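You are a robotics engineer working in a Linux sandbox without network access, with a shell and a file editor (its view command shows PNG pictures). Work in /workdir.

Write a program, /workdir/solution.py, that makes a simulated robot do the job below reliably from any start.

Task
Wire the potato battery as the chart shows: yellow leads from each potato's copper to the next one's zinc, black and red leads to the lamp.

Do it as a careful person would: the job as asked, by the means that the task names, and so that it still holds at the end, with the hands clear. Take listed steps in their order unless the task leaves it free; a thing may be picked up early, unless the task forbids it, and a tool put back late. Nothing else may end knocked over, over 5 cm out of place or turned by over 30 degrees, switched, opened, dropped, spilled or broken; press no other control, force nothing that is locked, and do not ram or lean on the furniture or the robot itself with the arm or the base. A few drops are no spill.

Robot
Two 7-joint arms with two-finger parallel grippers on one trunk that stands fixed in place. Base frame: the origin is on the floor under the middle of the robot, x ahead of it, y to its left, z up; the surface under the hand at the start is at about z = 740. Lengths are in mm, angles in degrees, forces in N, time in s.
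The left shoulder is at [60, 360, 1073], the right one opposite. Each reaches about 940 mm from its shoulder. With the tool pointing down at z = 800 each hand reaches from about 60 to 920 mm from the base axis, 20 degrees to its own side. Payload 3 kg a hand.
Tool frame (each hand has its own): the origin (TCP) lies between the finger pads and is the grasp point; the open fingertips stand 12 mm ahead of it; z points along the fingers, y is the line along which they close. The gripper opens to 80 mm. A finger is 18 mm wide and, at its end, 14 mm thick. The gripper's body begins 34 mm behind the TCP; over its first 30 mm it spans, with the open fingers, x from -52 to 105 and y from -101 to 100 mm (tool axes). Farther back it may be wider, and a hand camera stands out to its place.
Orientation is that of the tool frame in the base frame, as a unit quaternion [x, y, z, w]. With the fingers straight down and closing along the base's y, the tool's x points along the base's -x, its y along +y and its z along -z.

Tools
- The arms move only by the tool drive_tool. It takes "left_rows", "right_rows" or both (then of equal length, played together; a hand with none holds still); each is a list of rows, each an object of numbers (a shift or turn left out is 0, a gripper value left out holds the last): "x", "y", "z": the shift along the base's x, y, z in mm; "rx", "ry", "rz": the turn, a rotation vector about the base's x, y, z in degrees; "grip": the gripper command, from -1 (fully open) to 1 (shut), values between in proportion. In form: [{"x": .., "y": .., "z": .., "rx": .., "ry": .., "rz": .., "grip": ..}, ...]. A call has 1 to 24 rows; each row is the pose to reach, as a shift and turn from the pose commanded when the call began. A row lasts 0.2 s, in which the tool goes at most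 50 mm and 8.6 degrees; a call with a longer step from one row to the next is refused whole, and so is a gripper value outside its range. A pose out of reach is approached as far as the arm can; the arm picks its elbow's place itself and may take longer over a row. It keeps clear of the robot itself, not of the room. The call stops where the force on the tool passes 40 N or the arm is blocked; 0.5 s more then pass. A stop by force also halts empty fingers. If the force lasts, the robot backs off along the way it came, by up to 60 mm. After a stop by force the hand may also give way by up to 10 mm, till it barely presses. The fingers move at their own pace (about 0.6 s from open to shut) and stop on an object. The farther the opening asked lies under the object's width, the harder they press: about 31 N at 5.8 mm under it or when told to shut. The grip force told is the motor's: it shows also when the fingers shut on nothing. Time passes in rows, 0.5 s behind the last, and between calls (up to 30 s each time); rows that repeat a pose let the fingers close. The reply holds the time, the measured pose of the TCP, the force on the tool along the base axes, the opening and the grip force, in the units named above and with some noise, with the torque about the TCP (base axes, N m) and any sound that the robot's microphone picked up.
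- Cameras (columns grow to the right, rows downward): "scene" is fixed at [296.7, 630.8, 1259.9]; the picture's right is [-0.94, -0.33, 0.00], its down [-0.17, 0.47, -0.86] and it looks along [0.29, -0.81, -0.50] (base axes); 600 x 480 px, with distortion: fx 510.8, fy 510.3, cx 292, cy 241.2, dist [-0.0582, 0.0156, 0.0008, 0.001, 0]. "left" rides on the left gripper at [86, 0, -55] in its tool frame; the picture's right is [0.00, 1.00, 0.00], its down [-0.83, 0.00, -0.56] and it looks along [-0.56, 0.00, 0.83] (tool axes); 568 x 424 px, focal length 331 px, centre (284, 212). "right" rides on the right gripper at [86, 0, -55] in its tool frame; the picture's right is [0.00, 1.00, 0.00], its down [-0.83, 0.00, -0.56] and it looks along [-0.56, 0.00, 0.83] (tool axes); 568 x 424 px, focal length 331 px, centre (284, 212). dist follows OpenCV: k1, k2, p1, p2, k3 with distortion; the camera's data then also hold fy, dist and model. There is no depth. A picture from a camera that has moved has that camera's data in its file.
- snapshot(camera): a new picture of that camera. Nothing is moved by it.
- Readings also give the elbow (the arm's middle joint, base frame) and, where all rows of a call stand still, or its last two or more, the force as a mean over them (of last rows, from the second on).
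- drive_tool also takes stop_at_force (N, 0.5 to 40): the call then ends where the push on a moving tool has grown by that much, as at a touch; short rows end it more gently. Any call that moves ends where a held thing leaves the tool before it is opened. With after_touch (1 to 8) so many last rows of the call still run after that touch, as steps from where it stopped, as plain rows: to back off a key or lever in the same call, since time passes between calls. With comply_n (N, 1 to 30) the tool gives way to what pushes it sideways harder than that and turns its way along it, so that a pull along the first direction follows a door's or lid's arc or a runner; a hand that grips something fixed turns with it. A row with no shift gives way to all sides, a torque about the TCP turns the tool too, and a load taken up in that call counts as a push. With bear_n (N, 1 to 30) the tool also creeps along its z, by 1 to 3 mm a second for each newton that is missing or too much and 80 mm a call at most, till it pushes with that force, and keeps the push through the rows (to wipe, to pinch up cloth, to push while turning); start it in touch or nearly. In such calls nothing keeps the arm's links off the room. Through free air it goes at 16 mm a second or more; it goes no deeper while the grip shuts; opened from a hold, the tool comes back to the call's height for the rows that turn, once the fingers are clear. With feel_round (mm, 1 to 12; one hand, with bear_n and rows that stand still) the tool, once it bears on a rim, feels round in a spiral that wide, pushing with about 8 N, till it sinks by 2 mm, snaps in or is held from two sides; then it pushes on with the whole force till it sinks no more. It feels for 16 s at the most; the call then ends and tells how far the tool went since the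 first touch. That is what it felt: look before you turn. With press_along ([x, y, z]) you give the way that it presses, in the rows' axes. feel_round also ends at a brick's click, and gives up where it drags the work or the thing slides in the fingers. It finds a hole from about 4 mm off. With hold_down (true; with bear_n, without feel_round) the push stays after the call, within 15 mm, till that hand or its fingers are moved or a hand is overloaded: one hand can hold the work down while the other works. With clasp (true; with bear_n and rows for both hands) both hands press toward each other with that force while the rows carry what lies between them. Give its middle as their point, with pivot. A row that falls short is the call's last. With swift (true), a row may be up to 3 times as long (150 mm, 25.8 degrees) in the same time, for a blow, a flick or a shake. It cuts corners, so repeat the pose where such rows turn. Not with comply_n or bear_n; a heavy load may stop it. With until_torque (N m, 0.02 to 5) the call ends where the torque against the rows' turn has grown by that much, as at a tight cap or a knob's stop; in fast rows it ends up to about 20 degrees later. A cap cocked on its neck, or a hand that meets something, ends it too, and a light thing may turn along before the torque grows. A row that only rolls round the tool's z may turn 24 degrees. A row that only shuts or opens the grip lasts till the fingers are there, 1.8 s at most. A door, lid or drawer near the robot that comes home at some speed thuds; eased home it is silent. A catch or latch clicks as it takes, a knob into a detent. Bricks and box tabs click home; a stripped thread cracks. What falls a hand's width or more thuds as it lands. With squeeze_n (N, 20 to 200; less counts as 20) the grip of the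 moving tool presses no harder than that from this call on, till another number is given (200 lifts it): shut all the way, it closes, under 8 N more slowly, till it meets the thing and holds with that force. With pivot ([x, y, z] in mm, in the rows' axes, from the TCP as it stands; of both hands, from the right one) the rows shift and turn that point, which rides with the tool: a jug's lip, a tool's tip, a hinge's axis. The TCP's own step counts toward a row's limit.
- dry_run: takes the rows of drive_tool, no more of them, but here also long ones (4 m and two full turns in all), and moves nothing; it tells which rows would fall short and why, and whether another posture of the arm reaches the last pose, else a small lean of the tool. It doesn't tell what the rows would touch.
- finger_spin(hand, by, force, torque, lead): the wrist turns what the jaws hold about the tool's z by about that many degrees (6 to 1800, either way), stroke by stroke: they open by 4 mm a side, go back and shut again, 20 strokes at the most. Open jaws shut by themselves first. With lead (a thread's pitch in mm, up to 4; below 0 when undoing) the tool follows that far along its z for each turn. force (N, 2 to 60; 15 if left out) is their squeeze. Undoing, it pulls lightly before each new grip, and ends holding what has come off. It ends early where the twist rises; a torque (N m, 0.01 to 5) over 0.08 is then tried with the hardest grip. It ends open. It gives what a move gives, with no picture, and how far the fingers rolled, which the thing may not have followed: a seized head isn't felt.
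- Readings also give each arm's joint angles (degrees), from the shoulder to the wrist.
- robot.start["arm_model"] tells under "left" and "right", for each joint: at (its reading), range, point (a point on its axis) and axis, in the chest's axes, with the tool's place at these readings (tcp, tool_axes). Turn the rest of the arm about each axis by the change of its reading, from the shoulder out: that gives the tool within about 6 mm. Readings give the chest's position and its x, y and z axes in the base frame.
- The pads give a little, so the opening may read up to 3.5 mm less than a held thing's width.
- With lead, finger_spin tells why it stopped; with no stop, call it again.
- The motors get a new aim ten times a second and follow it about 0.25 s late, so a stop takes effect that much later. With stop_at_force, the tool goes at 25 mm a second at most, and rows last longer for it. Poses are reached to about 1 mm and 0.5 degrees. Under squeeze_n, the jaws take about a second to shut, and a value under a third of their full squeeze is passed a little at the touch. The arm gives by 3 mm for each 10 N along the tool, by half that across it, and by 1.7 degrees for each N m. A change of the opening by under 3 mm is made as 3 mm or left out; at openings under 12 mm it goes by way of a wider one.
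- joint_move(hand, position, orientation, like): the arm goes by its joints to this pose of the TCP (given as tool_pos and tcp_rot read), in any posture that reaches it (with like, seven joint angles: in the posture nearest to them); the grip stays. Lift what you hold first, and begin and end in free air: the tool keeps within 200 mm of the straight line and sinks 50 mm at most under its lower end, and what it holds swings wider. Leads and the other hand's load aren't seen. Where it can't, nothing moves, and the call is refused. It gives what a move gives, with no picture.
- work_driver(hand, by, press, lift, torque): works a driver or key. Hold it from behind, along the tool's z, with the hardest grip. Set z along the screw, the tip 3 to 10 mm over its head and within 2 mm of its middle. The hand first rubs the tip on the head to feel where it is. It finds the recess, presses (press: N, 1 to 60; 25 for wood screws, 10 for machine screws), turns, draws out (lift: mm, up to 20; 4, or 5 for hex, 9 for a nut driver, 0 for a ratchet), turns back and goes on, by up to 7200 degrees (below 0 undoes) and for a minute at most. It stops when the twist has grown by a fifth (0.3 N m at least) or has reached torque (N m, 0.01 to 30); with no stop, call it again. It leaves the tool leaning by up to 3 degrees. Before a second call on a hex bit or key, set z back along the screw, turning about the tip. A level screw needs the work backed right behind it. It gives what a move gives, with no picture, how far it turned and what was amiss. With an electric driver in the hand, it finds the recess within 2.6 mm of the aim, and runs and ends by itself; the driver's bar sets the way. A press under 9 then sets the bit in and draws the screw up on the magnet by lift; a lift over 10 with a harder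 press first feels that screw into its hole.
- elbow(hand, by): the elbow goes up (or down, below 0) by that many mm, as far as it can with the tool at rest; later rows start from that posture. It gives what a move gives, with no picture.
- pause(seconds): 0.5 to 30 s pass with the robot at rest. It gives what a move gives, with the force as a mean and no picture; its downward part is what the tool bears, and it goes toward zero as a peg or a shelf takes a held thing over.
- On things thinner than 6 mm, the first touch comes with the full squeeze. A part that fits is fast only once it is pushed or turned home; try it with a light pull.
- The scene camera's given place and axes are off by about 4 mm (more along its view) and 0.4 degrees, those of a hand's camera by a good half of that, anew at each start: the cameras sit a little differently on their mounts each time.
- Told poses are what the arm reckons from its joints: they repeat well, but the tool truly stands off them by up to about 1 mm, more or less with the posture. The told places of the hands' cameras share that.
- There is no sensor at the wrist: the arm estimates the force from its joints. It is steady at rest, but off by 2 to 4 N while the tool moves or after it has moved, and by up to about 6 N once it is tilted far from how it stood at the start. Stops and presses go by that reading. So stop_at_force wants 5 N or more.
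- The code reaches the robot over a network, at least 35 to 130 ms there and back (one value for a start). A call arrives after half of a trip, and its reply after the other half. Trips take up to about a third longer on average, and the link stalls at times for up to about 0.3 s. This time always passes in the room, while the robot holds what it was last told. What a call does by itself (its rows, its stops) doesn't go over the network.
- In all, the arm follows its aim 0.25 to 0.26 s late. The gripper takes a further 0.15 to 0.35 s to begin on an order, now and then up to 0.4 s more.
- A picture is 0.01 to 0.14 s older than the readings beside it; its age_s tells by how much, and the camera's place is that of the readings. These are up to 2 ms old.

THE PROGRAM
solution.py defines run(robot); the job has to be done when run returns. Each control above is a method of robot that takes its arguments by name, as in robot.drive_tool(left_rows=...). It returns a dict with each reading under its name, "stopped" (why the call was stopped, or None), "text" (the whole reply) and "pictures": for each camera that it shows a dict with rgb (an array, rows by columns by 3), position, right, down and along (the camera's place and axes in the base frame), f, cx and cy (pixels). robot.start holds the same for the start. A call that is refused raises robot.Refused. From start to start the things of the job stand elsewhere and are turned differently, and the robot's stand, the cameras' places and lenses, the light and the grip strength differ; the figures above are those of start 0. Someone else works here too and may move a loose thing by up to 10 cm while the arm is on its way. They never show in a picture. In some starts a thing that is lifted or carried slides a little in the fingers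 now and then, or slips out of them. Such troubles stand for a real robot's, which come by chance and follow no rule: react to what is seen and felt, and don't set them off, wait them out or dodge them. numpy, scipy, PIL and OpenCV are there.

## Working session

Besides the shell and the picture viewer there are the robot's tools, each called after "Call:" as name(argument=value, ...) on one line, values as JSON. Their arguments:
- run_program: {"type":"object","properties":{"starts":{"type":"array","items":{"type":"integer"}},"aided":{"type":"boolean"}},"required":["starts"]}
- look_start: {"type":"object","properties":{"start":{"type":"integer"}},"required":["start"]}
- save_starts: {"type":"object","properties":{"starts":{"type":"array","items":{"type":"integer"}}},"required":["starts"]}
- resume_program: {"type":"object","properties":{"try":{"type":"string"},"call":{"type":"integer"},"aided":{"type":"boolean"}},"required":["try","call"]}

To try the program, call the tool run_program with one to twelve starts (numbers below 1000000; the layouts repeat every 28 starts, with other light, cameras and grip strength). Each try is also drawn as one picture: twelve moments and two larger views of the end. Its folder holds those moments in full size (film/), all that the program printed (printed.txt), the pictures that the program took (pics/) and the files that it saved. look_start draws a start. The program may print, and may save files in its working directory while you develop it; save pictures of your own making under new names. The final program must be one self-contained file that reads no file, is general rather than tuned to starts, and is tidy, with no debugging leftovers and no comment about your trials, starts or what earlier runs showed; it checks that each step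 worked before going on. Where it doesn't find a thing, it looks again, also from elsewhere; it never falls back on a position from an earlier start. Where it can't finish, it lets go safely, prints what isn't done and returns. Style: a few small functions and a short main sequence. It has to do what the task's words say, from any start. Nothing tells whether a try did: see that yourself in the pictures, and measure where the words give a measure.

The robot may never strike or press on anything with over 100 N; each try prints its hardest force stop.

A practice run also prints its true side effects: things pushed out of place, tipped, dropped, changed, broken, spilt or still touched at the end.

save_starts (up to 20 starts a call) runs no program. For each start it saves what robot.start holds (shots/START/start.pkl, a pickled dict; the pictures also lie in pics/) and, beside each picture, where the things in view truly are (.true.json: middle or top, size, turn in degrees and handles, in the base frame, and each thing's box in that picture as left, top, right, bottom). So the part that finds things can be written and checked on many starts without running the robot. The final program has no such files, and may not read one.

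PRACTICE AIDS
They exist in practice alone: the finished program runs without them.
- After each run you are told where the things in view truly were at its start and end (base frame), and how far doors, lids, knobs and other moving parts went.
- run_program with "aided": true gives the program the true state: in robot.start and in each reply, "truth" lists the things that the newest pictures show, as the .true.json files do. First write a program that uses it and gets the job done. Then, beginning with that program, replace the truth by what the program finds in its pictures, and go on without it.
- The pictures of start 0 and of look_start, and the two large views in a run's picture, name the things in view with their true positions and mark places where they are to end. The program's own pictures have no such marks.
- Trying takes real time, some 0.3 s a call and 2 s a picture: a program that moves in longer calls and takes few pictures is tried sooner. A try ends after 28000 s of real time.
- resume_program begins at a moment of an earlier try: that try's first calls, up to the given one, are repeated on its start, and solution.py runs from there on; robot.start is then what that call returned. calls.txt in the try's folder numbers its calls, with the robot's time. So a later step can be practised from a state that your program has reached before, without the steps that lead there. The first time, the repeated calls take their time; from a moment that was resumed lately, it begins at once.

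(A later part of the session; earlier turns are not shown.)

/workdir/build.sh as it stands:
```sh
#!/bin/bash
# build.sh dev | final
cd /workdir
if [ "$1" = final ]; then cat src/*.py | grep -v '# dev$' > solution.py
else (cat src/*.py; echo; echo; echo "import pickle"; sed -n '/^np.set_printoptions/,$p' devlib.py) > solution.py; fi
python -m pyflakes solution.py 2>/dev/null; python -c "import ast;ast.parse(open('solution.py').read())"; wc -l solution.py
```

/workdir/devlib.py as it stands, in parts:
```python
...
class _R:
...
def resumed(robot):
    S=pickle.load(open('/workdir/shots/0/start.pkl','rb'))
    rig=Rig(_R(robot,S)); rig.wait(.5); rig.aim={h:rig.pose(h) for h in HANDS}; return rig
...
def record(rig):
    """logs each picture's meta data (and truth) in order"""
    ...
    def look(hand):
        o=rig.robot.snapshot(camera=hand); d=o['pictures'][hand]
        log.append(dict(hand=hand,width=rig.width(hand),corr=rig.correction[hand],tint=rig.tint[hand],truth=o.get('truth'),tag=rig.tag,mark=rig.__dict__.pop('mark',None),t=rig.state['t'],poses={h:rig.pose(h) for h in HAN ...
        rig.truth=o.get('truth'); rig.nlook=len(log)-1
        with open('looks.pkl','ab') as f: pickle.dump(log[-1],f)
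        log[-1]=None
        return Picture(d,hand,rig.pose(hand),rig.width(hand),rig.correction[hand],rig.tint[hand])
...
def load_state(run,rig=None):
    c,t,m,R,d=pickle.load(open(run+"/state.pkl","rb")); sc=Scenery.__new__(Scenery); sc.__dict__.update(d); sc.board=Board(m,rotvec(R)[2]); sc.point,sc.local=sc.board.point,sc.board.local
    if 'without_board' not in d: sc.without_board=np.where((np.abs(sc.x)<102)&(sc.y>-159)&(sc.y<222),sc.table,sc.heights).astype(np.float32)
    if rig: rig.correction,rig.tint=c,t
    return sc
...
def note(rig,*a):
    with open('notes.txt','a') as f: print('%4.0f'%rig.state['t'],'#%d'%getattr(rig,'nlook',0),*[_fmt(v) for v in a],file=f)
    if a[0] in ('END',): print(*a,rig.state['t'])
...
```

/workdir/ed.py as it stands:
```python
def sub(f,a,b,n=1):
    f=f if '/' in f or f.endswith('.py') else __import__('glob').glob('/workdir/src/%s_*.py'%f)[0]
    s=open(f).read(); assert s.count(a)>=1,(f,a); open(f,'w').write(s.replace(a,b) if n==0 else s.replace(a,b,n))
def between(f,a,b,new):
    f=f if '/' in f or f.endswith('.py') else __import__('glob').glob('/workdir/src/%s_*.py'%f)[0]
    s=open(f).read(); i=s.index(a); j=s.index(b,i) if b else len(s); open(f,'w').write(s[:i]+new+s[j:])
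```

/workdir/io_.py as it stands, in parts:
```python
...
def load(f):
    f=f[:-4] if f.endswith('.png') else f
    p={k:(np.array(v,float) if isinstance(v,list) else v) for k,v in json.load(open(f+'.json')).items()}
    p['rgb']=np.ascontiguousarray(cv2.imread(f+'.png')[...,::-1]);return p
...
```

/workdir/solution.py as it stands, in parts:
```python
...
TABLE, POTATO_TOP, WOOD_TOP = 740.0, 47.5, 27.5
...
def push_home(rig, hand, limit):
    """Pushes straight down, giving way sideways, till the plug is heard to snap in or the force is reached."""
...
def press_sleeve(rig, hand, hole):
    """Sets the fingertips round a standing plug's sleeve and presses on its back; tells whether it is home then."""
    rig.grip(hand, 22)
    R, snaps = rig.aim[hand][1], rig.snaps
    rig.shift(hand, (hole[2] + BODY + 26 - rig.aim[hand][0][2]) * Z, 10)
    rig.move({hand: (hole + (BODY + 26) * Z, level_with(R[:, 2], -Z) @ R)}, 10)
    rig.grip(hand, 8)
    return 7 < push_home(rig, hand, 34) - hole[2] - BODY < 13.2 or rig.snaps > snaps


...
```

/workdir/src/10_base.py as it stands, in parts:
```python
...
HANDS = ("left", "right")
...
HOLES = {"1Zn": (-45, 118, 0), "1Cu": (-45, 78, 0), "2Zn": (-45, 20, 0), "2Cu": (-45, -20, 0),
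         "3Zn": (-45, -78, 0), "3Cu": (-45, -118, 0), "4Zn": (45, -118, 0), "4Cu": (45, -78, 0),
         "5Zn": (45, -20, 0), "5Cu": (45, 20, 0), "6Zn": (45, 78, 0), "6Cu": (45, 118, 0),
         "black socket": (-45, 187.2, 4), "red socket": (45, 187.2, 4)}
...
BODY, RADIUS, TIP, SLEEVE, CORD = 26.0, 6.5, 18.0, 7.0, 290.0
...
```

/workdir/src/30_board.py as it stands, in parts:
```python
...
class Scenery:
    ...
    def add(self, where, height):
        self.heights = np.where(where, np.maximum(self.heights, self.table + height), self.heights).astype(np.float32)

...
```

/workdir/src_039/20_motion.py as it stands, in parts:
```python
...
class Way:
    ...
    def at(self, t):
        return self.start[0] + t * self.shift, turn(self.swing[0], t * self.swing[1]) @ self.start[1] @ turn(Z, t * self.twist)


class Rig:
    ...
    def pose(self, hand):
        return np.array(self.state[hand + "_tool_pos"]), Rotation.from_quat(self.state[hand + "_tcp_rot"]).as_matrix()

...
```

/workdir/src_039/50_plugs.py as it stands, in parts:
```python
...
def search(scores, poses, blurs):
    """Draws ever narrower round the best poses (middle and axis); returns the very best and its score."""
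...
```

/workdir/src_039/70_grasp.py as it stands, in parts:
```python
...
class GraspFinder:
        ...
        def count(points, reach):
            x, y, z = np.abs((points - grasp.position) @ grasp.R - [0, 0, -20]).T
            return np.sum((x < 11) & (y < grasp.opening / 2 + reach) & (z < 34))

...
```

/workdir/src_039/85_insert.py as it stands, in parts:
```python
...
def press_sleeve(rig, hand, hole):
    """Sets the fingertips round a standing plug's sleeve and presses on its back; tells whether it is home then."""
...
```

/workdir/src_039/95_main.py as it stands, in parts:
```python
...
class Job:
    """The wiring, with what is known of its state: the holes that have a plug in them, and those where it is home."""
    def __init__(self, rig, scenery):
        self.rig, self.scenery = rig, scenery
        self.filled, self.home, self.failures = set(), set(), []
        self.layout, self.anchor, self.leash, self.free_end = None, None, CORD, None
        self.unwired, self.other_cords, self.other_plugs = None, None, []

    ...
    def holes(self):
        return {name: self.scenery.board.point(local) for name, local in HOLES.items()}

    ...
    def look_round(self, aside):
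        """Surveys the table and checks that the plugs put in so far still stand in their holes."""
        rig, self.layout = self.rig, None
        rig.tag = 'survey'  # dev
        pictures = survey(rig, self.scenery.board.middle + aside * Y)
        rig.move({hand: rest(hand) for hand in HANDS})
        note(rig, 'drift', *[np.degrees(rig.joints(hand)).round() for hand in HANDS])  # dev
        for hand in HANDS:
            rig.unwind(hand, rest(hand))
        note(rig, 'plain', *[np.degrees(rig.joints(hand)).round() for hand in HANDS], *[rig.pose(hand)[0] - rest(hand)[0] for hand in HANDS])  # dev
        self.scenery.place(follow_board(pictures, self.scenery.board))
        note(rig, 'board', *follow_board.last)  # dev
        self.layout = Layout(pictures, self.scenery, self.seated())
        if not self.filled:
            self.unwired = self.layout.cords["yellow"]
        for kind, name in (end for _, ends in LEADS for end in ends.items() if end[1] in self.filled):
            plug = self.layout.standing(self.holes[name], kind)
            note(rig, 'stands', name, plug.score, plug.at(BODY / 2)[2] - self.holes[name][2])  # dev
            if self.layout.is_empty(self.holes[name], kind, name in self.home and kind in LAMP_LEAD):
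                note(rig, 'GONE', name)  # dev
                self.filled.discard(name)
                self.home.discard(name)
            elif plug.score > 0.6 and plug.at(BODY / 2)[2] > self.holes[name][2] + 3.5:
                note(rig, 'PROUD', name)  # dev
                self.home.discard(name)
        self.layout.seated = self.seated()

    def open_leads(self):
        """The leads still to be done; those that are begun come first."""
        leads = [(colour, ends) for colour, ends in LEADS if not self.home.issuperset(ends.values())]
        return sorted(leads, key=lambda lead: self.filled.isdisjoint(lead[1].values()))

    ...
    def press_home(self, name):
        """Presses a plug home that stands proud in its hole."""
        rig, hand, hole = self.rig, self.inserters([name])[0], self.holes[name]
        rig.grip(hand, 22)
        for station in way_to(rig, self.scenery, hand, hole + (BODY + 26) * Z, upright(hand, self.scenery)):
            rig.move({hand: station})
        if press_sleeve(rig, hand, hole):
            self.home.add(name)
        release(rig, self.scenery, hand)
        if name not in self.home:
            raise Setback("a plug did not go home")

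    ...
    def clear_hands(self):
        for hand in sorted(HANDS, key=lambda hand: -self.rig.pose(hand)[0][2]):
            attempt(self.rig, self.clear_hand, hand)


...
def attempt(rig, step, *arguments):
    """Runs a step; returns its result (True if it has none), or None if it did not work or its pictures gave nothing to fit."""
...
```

```bash
cd /workdir && grep -hE "push|eased|SEATED|stands" runs/038_start214/notes.txt | head -70 | cut -c1-120; python - <<'E'
import re,glob,numpy as np
rows=[]
for f in sorted(glob.glob('/workdir/runs/038_start*/notes.txt')):
    L=open(f).read().split('\n'); last=None; rec={}; st={}
    for l in L:
        m=re.search(r'push (\w+) ([\d.]+) \[(.*)\]',l)
        if m: last=(m[1],float(m[2]),float(m[3].split()[2]))
        m=re.search(r'SEATED (\w+)',l)
        if m: rec[m[1]]=last
        m=re.search(r'stands (\w+) ([\d.-]+) ([\d.e-]+)',l)
        if m: st.setdefault(m[1],[]).append((float(m[2]),float(m[3])))
    for k,v in rec.items():
        if k in st: rows.append((k,v[0],v[2],np.median([s[1] for s in st[k]]),st[k][0][1],st[k][-1][1]))
for lo,hi in ((-5,4),(4,7),(7,10),(10,13),(13,17),(17,22),(22,50)):
    r=[x for x in rows if lo<=x[2]<hi]
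    if r: print(lo,hi,len(r),'first',np.round(np.mean([x[4] for x in r]),2),'last',np.round(np.mean([x[5] for x in r]),2),sorted(round(x[3]) for x in r))
print([x for x in rows if x[3]>=1.5])
E
```

```text
 799 #185 push True 809.5 [0.3 0.5 9.9]
 800 #185 eased 0 [-0.9 0.4 6.4]
 806 #186 SEATED 2Zn
 857 #198 push True 809.9 [-1.8 -0.9 14.6]
 858 #198 eased -0.1 [-4.5 0.6 8.6]
 863 #199 SEATED 1Cu
 910 #220 stands 1Cu 1.02 0
 910 #220 stands 2Zn 0.64 0
1074 #247 push True 810.5 [0.1 -0.2 10.5]
1075 #247 eased 0 [-0.3 1.2 5]
1080 #248 SEATED 3Zn
1132 #260 push True 808.7 [-1.4 -0.7 21.8]
1133 #260 eased 0 [-3.2 2.4 1.7]
1138 #261 SEATED 2Cu
1186 #282 stands 1Cu 0.99 0
1186 #282 stands 2Zn 0.48 1
1186 #282 stands 2Cu 0.97 0
1186 #282 stands 3Zn 0.67 -2
1352 #308 push True 807.8 [-1.3 0.8 17.1]
1352 #308 eased 0 [-1.3 0 4.4]
1358 #309 SEATED 4Zn
1407 #321 push True 808.9 [-0.2 0.1 8.8]
1408 #321 eased -0.1 [-2.3 1.8 5.1]
1414 #322 SEATED 3Cu
1462 #343 stands 1Cu 1 1
1462 #343 stands 2Zn 0.47 0
1462 #343 stands 2Cu 0.99 0
1462 #343 stands 3Zn 0.62 -2
1462 #343 stands 3Cu 0.93 0
1462 #343 stands 4Zn 0.68 -1
1618 #369 push True 811.2 [-2.2 -1.4 14.2]
1619 #369 eased -0.1 [0.4 -0.9 1.9]
1624 #370 SEATED 5Zn
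1684 #384 push True 812.4 [-0.9 0.8 19.1]
1685 #384 eased 0 [0.5 2.5 3.4]
1691 #385 SEATED 4Cu
1739 #406 stands 1Cu 0.99 0
1739 #406 stands 2Zn 0.49 1
1739 #406 stands 2Cu 0.98 0
1739 #406 stands 3Zn 0.62 -2
1739 #406 stands 3Cu 0.92 0
1739 #406 stands 4Zn 0.68 -1
1739 #406 stands 4Cu 0.97 2
1739 #406 stands 5Zn 0.63 0
1874 #435 stands 1Cu 1 1
1874 #435 stands 2Zn 0.47 1
1874 #435 stands 2Cu 0.99 1
1874 #435 stands 3Zn 0.62 -2
1874 #435 stands 3Cu 0.96 0
1874 #435 stands 4Zn 0.68 -1
1874 #435 stands 4Cu 0.96 1
1874 #435 stands 5Zn 0.6 0
2054 #469 push True 813.5 [-1 1.1 14.1]
2055 #469 eased -0.3 [1 3.2 6.3]
2060 #470 SEATED 5Cu
2108 #475 push True 808.7 [-0.5 2 22.1]
2109 #475 eased 0.1 [1.2 3.8 1.8]
2114 #476 SEATED 6Zn
2164 #497 stands 1Cu 1 0
2164 #497 stands 2Zn 0.47 1
2164 #497 stands 2Cu 0.98 1
2164 #497 stands 3Zn 0.61 -1
2164 #497 stands 3Cu 0.94 0
2164 #497 stands 4Zn 0.68 -1
2164 #497 stands 4Cu 0.95 3
2164 #497 stands 5Zn 0.59 -1
2164 #497 stands 5Cu 0.8 -1
2164 #497 stands 6Zn 0.36 -2
2365 #526 push True 811.5 [0.1 -0.6 14.9]
2366 #526 eased 0 [2.2 0.2 4.3]
4 7 1 first 0.0 last 0.0 [0]
7 10 22 first -0.5 last -0.5 [-2, -2, -1, -1, -1, -1, -1, -1, -1, -1, 0, 0, 0, 0, 0, 0, 0, 0, 0, 0, 1, 1]
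10 13 46 first -0.72 last -0.37 [-2, -2, -2, -2, -2, -2, -1, -1, -1, -1, -1, -1, -1, -1, -1, -1, -1, -1, -1, -1, -1, 0, 0, 0, 0, 0, 0, 0, 0, 0, 0, 0, 0, 0, 0, 0, 0, 0, 0, 0, 0, 0, 0, 0, 0, 4]
13 17 46 first -0.5 last -0.35 [-2, -2, -2, -2, -1, -1, -1, -1, -1, -1, -1, -1, -1, -1, -1, -1, -1, -1, -1, -1, -1, 0, 0, 0, 0, 0, 0, 0, 0, 0, 0, 0, 0, 0, 0, 0, 0, 0, 0, 0, 0, 0, 1, 1, 2, 2]
17 22 25 first -0.56 last -0.28 [-2, -2, -2, -2, -1, -1, -1, -1, -1, -1, -1, -1, -1, 0, 0, 0, 0, 0, 0, 0, 0, 1, 1, 1, 2]
22 50 2 first -1.0 last -1.0 [-2, 0]
[('4Cu', 'True', 19.1, np.float64(2.0), 2.0, 2.0), ('6Cu', 'True', 10.3, np.float64(3.5), 4.0, 3.0), ('3Cu', 'True', 13.5, np.float64(2.0), 1.0, 2.0), ('4Cu', 'True', 13.5, np.float64(2.0), 2.0, 1.0)]
```

```bash
cd /workdir && python - <<'E'
from ed import *
sub('95','''        self.filled, self.home, self.failures = set(), set(), []
''','''        self.filled, self.home, self.pressed, self.failures = set(), set(), [], []
''')
sub('95','''        """Surveys the table and checks that the plugs put in so far still stand in their holes."""
''','''        """Surveys the table and checks that the plugs put in so far still stand in their holes, most strictly once all are in."""
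''')
sub('95','''        for kind, name in (end for _, ends in LEADS for end in ends.items() if end[1] in self.filled):
''','''        slack = 1.5 if len(self.filled) == len(HOLES) else 3.5
        for kind, name in (end for _, ends in LEADS for end in ends.items() if end[1] in self.filled):
''')
sub('95','''plug.at(BODY / 2)[2] > self.holes[name][2] + 3.5:''','''plug.at(BODY / 2)[2] > self.holes[name][2] + slack + 2 * self.pressed.count(name):''')
sub('95','''        if press_sleeve(rig, hand, hole):
            self.home.add(name)
''','''        if press_sleeve(rig, hand, hole):
            self.home.add(name)
            self.pressed.append(name)
''')
E
grep -n "^HOLES" -A6 src/10_base.py; grep -n "def load_job" -B12 -A10 devlib.py; grep -n "def load_state" -A10 devlib.py; grep -hE "PROUD|UNSNAPPED|did not go home" runs/03[2-8]*/notes.txt | wc -l
cat > sn5.py <<'E'


def run(robot):
    rig = resumed(robot); record(rig)
    sc = load_state('/workdir/runs/039_start265', rig)
    rig.tint = pickle.load(open('/workdir/runs/039_start265/state.pkl', 'rb'))[1]
    job = Job(rig, sc); job.filled = set(HOLES); job.home = set(HOLES)
    job.look_round(0)
    print('open', job.open_leads())
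    for name in HOLES:
        job.home.discard(name)
        ok = attempt(rig, job.press_home, name)
        note(rig, 'PRESSED', name, ok)
        for h in HANDS:
            if rig.pose(h)[0][2] < 1000: rig.look(h)
        job.clear_hands()
    job.look_round(0)
    print('open', job.open_leads())
E
./mk.sh sn5.py
```

```text
27:HOLES = {"1Zn": (-45, 118, 0), "1Cu": (-45, 78, 0), "2Zn": (-45, 20, 0), "2Cu": (-45, -20, 0),
28-         "3Zn": (-45, -78, 0), "3Cu": (-45, -118, 0), "4Zn": (45, -118, 0), "4Cu": (45, -78, 0),
29-         "5Zn": (45, -20, 0), "5Cu": (45, 20, 0), "6Zn": (45, 78, 0), "6Cu": (45, 118, 0),
30-         "black socket": (-45, 187.2, 4), "red socket": (45, 187.2, 4)}
31-LEADS = [("yellow", {"copper": f"{n}Cu", "zinc": f"{n + 1}Zn"}) for n in range(1, 6)]
32-LEADS += [("black", {"zinc": "1Zn", "black": "black socket"}), ("red", {"copper": "6Cu", "red": "red socket"})]
33-LAMP_FITTINGS = [(-45, 186, 0), (0, 186, 8), (45, 186, 0)]
42-    if plug.kind=='copper' and t['tilt']<12: s=' yaw %d/%d'%(np.degrees(np.arctan2(plug.strip[1],plug.strip[0]))%180,t['yaw']%180)
43-    return 'err'+_fmt(((plug.at(5.5)-t['centre'])@R).round(1))+' tilt %d/%d'%(angle(plug.axis,-Z),t['tilt'])+s
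44-def peek(rig,hand,what,holder=None):
45-    rig.mark=(what,holder or hand); rig.look(hand)
46-import os
47-def log_reply(rig):
48-    o=rig.state; t=o['text']
49-    if o['stopped'] or 'out of reach' in t: note(rig,'STOP',(o['stopped'] or 'reach '+t.split('as the arm can:')[-1].split('(')[-1])[:70],*[rig.force(h) for h in HANDS])
50-    for l in t.split('\n'):
51-        if 'heard' in l and l.strip()!='heard: snap': note(rig,'SOUND',l[:50])
52-def save_job(job):
53-    with open('jobs.pkl','ab') as f: pickle.dump((job.rig.state['t'],{k:v for k,v in job.__dict__.items() if k in('filled','home','failures','anchor','free_end','other_plugs','other_cords','unwired')}),f)
54:def load_job(run,rig,t):
55-    job=Job(rig,load_state(run,rig)); f=open(run+'/jobs.pkl','rb')
56-    try:
57-        while True:
58-            u,d=pickle.load(f)
59-            if u<=t+.5: job.__dict__.update(d)
60-    except EOFError: return job
26:def load_state(run,rig=None):
27-    c,t,m,R,d=pickle.load(open(run+"/state.pkl","rb")); sc=Scenery.__new__(Scenery); sc.__dict__.update(d); sc.board=Board(m,rotvec(R)[2]); sc.point,sc.local=sc.board.point,sc.board.local
28-    if 'without_board' not in d: sc.without_board=np.where((np.abs(sc.x)<102)&(sc.y>-159)&(sc.y<222),sc.table,sc.heights).astype(np.float32)
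29-    if rig: rig.correction,rig.tint=c,t
30-    return sc
31-def _fmt(v):
32-    if isinstance(v,np.ndarray): return '['+' '.join(_fmt(x) for x in v)+']'
33-    if isinstance(v,(float,np.floating)): return ('%.2f'%v if abs(v)<1.5 else '%.1f'%v).rstrip('0').rstrip('.')
34-    return str(v)
35-def note(rig,*a):
36-    with open('notes.txt','a') as f: print('%4.0f'%rig.state['t'],'#%d'%getattr(rig,'nlook',0),*[_fmt(v) for v in a],file=f)
40
```

Call:
resume_program(try="039_start265", call=2048)

```text
start 265: the program ran to its end; ended at 3597 s after 651 calls; force stops 2, the hardest at 40 N; side effects: none; picture: runs/044_start265/film.png
truly, at the start (base frame, mm): black lead middle [363.0, 64.0, 743.0]; black lamp plug middle [378.0, -1.0, 747.0], turned -99.0 degrees; zinc nail plug middle [381.0, 73.0, 748.0], turned 116.0 degrees; red lead middle [425.0, 62.0, 754.0]; red lamp plug middle [390.0, 148.0, 747.0], turned 149.0 degrees; copper strip plug middle [375.0, -50.0, 746.0], turned 152.0 degrees; yellow lead middle [470.0, -83.0, 775.0]; copper strip plug middle [408.0, 32.0, 747.0], turned -170.0 degrees; zinc nail plug middle [426.0, -90.0, 746.0], turned 169.0 degrees; yellow lead middle [394.0, -360.0, 761.0]; copper strip plug middle [412.0, -271.0, 746.0], turned -157.0 degrees; zinc nail plug middle [413.0, -353.0, 746.0], turned 81.0 degrees; yellow lead middle [645.0, -324.0, 762.0]; copper strip plug middle [530.0, -356.0, 746.0], turned -117.0 degrees; zinc nail plug middle [677.0, -292.0, 746.0], turned -15.0 degrees; yellow lead middle [410.0, -334.0, 754.0]
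truly, at the end (base frame, mm): black lead middle [534.0, 27.0, 809.0]; black lamp plug middle [510.0, 15.0, 799.0], turned -84.0 degrees; zinc nail plug middle [510.0, -54.0, 795.0], turned 117.0 degrees; red lead middle [565.0, 20.0, 809.0]; red lamp plug middle [600.0, 15.0, 799.0], turned -43.0 degrees; copper strip plug middle [600.0, -54.0, 795.0], turned 93.0 degrees; yellow lead middle [616.0, -88.0, 812.0]; copper strip plug middle [600.0, -152.0, 795.0], turned -89.0 degrees; zinc nail plug middle [600.0, -94.0, 795.0], turned 1.0 degrees; yellow lead middle [607.0, -177.0, 802.0]; copper strip plug middle [600.0, -250.0, 795.0], turned 88.0 degrees; zinc nail plug middle [600.0, -192.0, 795.0], turned 56.0 degrees; yellow lead middle [535.0, -89.0, 793.0]; copper strip plug middle [510.0, -94.0, 795.0], turned 90.0 degrees; zinc nail plug middle [510.0, -152.0, 795.0], turned 176.0 degrees; yellow lead middle [571.0, -242.0, 802.0]
open [('yellow', {'copper': '1Cu', 'zinc': '2Zn'})]
open []
```

```bash
cd /workdir; grep -vE "drift|plain|eased" runs/044_start265/notes.txt | cut -c1-170
```

```text
2873 #20 board [0.4 -1.08 0.07] -1.34
2873 #20 stands 1Cu 0.93 3
2873 #20 PROUD 1Cu
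2873 #20 stands 2Zn 0.59 -2
2873 #20 stands 2Cu 0.92 1
2873 #20 stands 3Zn 0.57 -1
2873 #20 stands 3Cu 0.94 -1
2873 #20 stands 4Zn 0.67 0
2873 #20 stands 4Cu 0.93 -2
2873 #20 stands 5Zn 0.62 -2
2873 #20 stands 5Cu 0.8 0
2873 #20 stands 6Zn 0.61 1
2873 #20 stands 1Zn 0.7 -1
2873 #20 stands black socket 0.66 -2
2873 #20 stands 6Cu 0.94 1
2873 #20 stands red socket 0.73 1
2911 #20 push False 825.2 [-2.9 4 37.3]
2918 #20 PRESSED 1Zn True
2963 #21 push False 825.1 [-2.4 1.6 37.5]
2969 #21 PRESSED 1Cu True
3013 #22 push False 825.3 [-2.8 3.8 35.7]
3019 #22 PRESSED 2Zn True
3063 #23 push False 825.3 [0 3.1 36.7]
3069 #23 PRESSED 2Cu True
3110 #24 push False 824.7 [-2.6 -1.7 35.3]
3117 #24 PRESSED 3Zn True
3156 #25 push False 825 [-5.4 -1 36.3]
3162 #25 PRESSED 3Cu True
3204 #26 push False 824.7 [-1.8 -1.6 36.4]
3210 #26 PRESSED 4Zn True
3252 #27 STOP stopped in row 2 (right hand): the force on the tool passed its limit  [-0.3 1.8 0.4] [-0.5 -2.4 3.4]
3252 #27 push False 825.3 [-0.5 -2.4 3.4]
3259 #27 PRESSED 4Cu True
3299 #28 push False 825 [-5.3 -2.1 35.1]
3305 #28 PRESSED 5Zn True
3349 #29 STOP stopped in row 2 (right hand): the force on the tool passed its limit  [0.5 -0.1 0.9] [-2.4 -1.9 3.6]
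3349 #29 push False 825.5 [-2.4 -1.9 3.6]
3355 #29 PRESSED 5Cu True
3399 #30 push False 825.4 [-3 3.1 36.3]
3406 #30 PRESSED 6Zn True
3450 #31 push False 825.5 [-3.4 2.3 34.7]
3456 #31 PRESSED 6Cu True
3498 #32 push False 829.2 [-2.6 2.1 35.2]
3504 #32 PRESSED black socket True
3546 #33 push False 829.2 [-4.1 2.6 36.8]
3553 #33 PRESSED red socket True
3597 #55 board [0.43 -1.01 0.06] -1.33
3597 #55 stands 1Cu 0.92 0
3597 #55 stands 2Zn 0.64 -2
3597 #55 stands 2Cu 0.9 0
3597 #55 stands 3Zn 0.6 -2
3597 #55 stands 3Cu 0.9 -1
3597 #55 stands 4Zn 0.66 -1
3597 #55 stands 4Cu 0.97 -2
3597 #55 stands 5Zn 0.63 -2
3597 #55 stands 5Cu 0.78 0
3597 #55 stands 6Zn 0.61 0
3597 #55 stands 1Zn 0.69 0
3597 #55 stands black socket 0.67 -2
3597 #55 stands 6Cu 0.91 0
3597 #55 stands red socket 0.73 0
```

View /workdir/runs/044_start265/film.png

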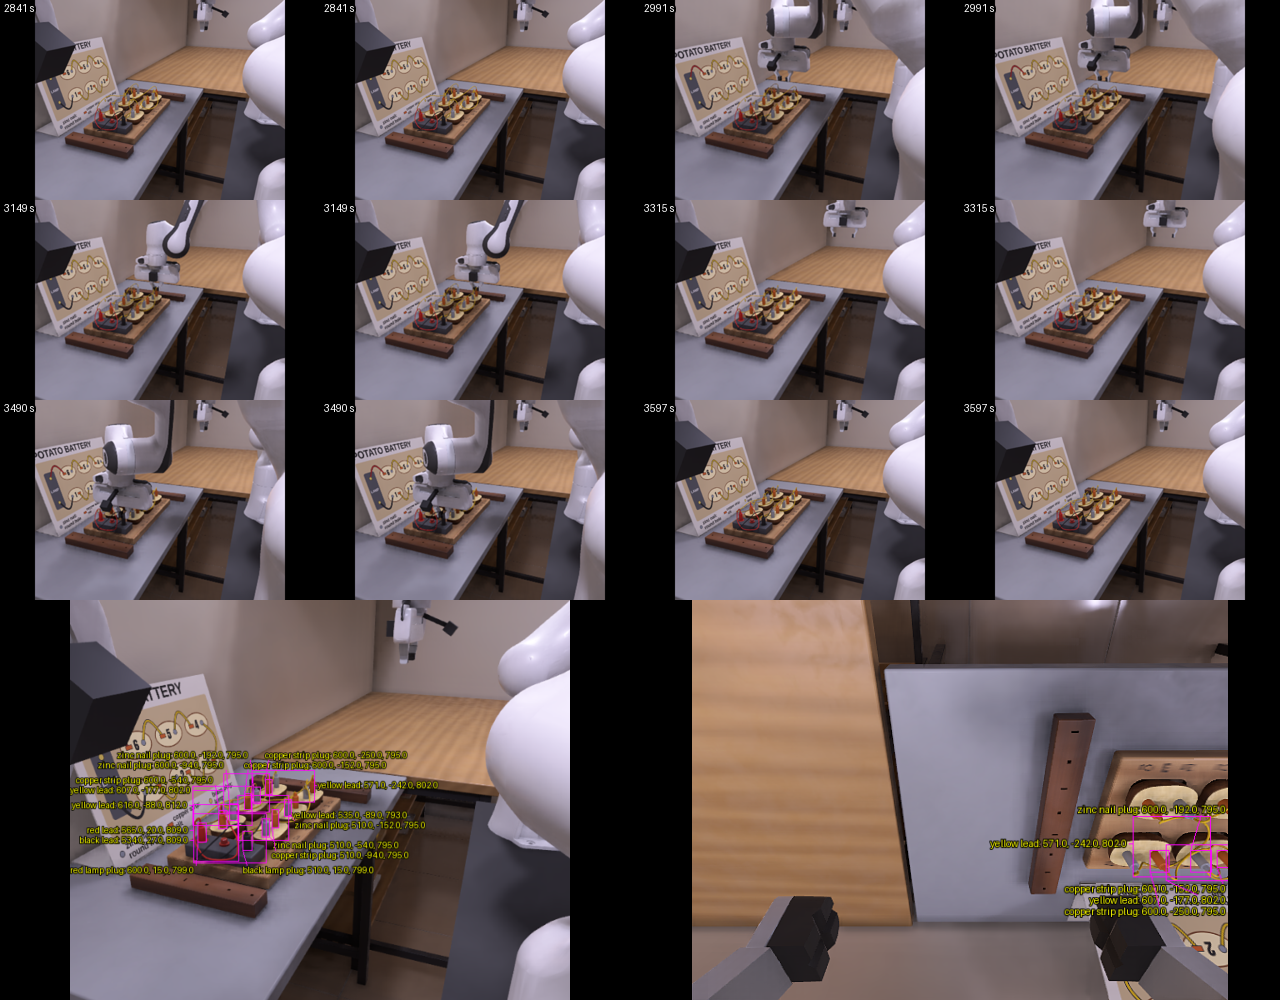

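```bash
cd /workdir && python - <<'E'
from ed import *
sub('85','push_home(rig, hand, 34)','push_home(rig, hand, 32)')
E
ls STOP DROP 2>/dev/null; ./build.sh final && python /tmp/lint.py; grep -n "# dev\|note(\|/workdir\|open(" solution.py; rm -rf src_045; cp -r src src_045; cp solution.py final_045.py; diff final_039.py final_045.py
df -h /workdir | tail -1; free -m | head -2
```

```text
2033 solution.py
long calibrate 26
long sweep 25
set()
undefined set()
max line 146 8
25c25
< TABLE, POTATO_TOP, RACK_TOP = 740.0, 47.5, 27.5
---
> TABLE, POTATO_TOP, WOOD_TOP = 740.0, 47.5, 27.5
506c506
<         self.add((np.abs(x) < 101) & (y > -158) & (y < 221), 20.5)
---
>         self.add((np.abs(x) < 101) & (y > -158) & (y < 221), WOOD_TOP)
520c520
<         wood = share(pictures, lambda p: (p.warm > 0.17) & (p.warm < 0.6) & (p.yellow < 0.75 * p.warm + 0.05), self.level(RACK_TOP))
---
>         wood = share(pictures, lambda p: (p.warm > 0.17) & (p.warm < 0.6) & (p.yellow < 0.75 * p.warm + 0.05), self.level(WOOD_TOP))
533c533
<         self.add(outline(self.x - self.x[cell], self.y - self.y[cell], yaw) < 1, RACK_TOP)
---
>         self.add(outline(self.x - self.x[cell], self.y - self.y[cell], yaw) < 1, WOOD_TOP)
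535c535
<         return self.point([self.x[cell], self.y[cell], RACK_TOP - POTATO_TOP] + along)
---
>         return self.point([self.x[cell], self.y[cell], WOOD_TOP - POTATO_TOP] + along)
1287a1288,1295
> def ease(rig, hand, free):
>     """Raises a hand that presses on something till it barely does; fingers that close under load would jam."""
>     for _ in range(3):
>         push, (position, R) = (rig.force(hand) - free)[2], rig.aim[hand]
>         if push > 6:
>             rig.drive({hand: [(position + 0.3 * (push - 3) * Z, R)] * 2})
> 
> 
1302c1310
<     reached = creep(rig, hand, grasp.position + 8 * Z, 20, 8)
---
>     reached, free = creep(rig, hand, grasp.position + 8 * Z, 20, 8), rig.force(hand)
1304a1313
>     ease(rig, hand, free)
1764c1773
<     return 7 < push_home(rig, hand, 34) - hole[2] - BODY < 13.2 or rig.snaps > snaps
---
>     return 7 < push_home(rig, hand, 32) - hole[2] - BODY < 13.2 or rig.snaps > snaps
1789c1798
<         self.filled, self.home, self.failures = set(), set(), []
---
>         self.filled, self.home, self.pressed, self.failures = set(), set(), [], []
1801c1810
<         """Surveys the table and checks that the plugs put in so far still stand in their holes."""
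---
>         """Surveys the table and checks that the plugs put in so far still stand in their holes, most strictly once all are in."""
1810a1820
>         slack = 1.5 if len(self.filled) == len(HOLES) else 3.5
1816c1826
<             elif plug.score > 0.6 and plug.at(BODY / 2)[2] > self.holes[name][2] + 3.5:
---
>             elif plug.score > 0.6 and plug.at(BODY / 2)[2] > self.holes[name][2] + slack + 2 * self.pressed.count(name):
1931a1942
>             self.pressed.append(name)
/dev/vda        252G   16G   66G  20% /
               total        used        free      shared  buff/cache   available
Mem:            3984         444        3409          13         426        3540
```

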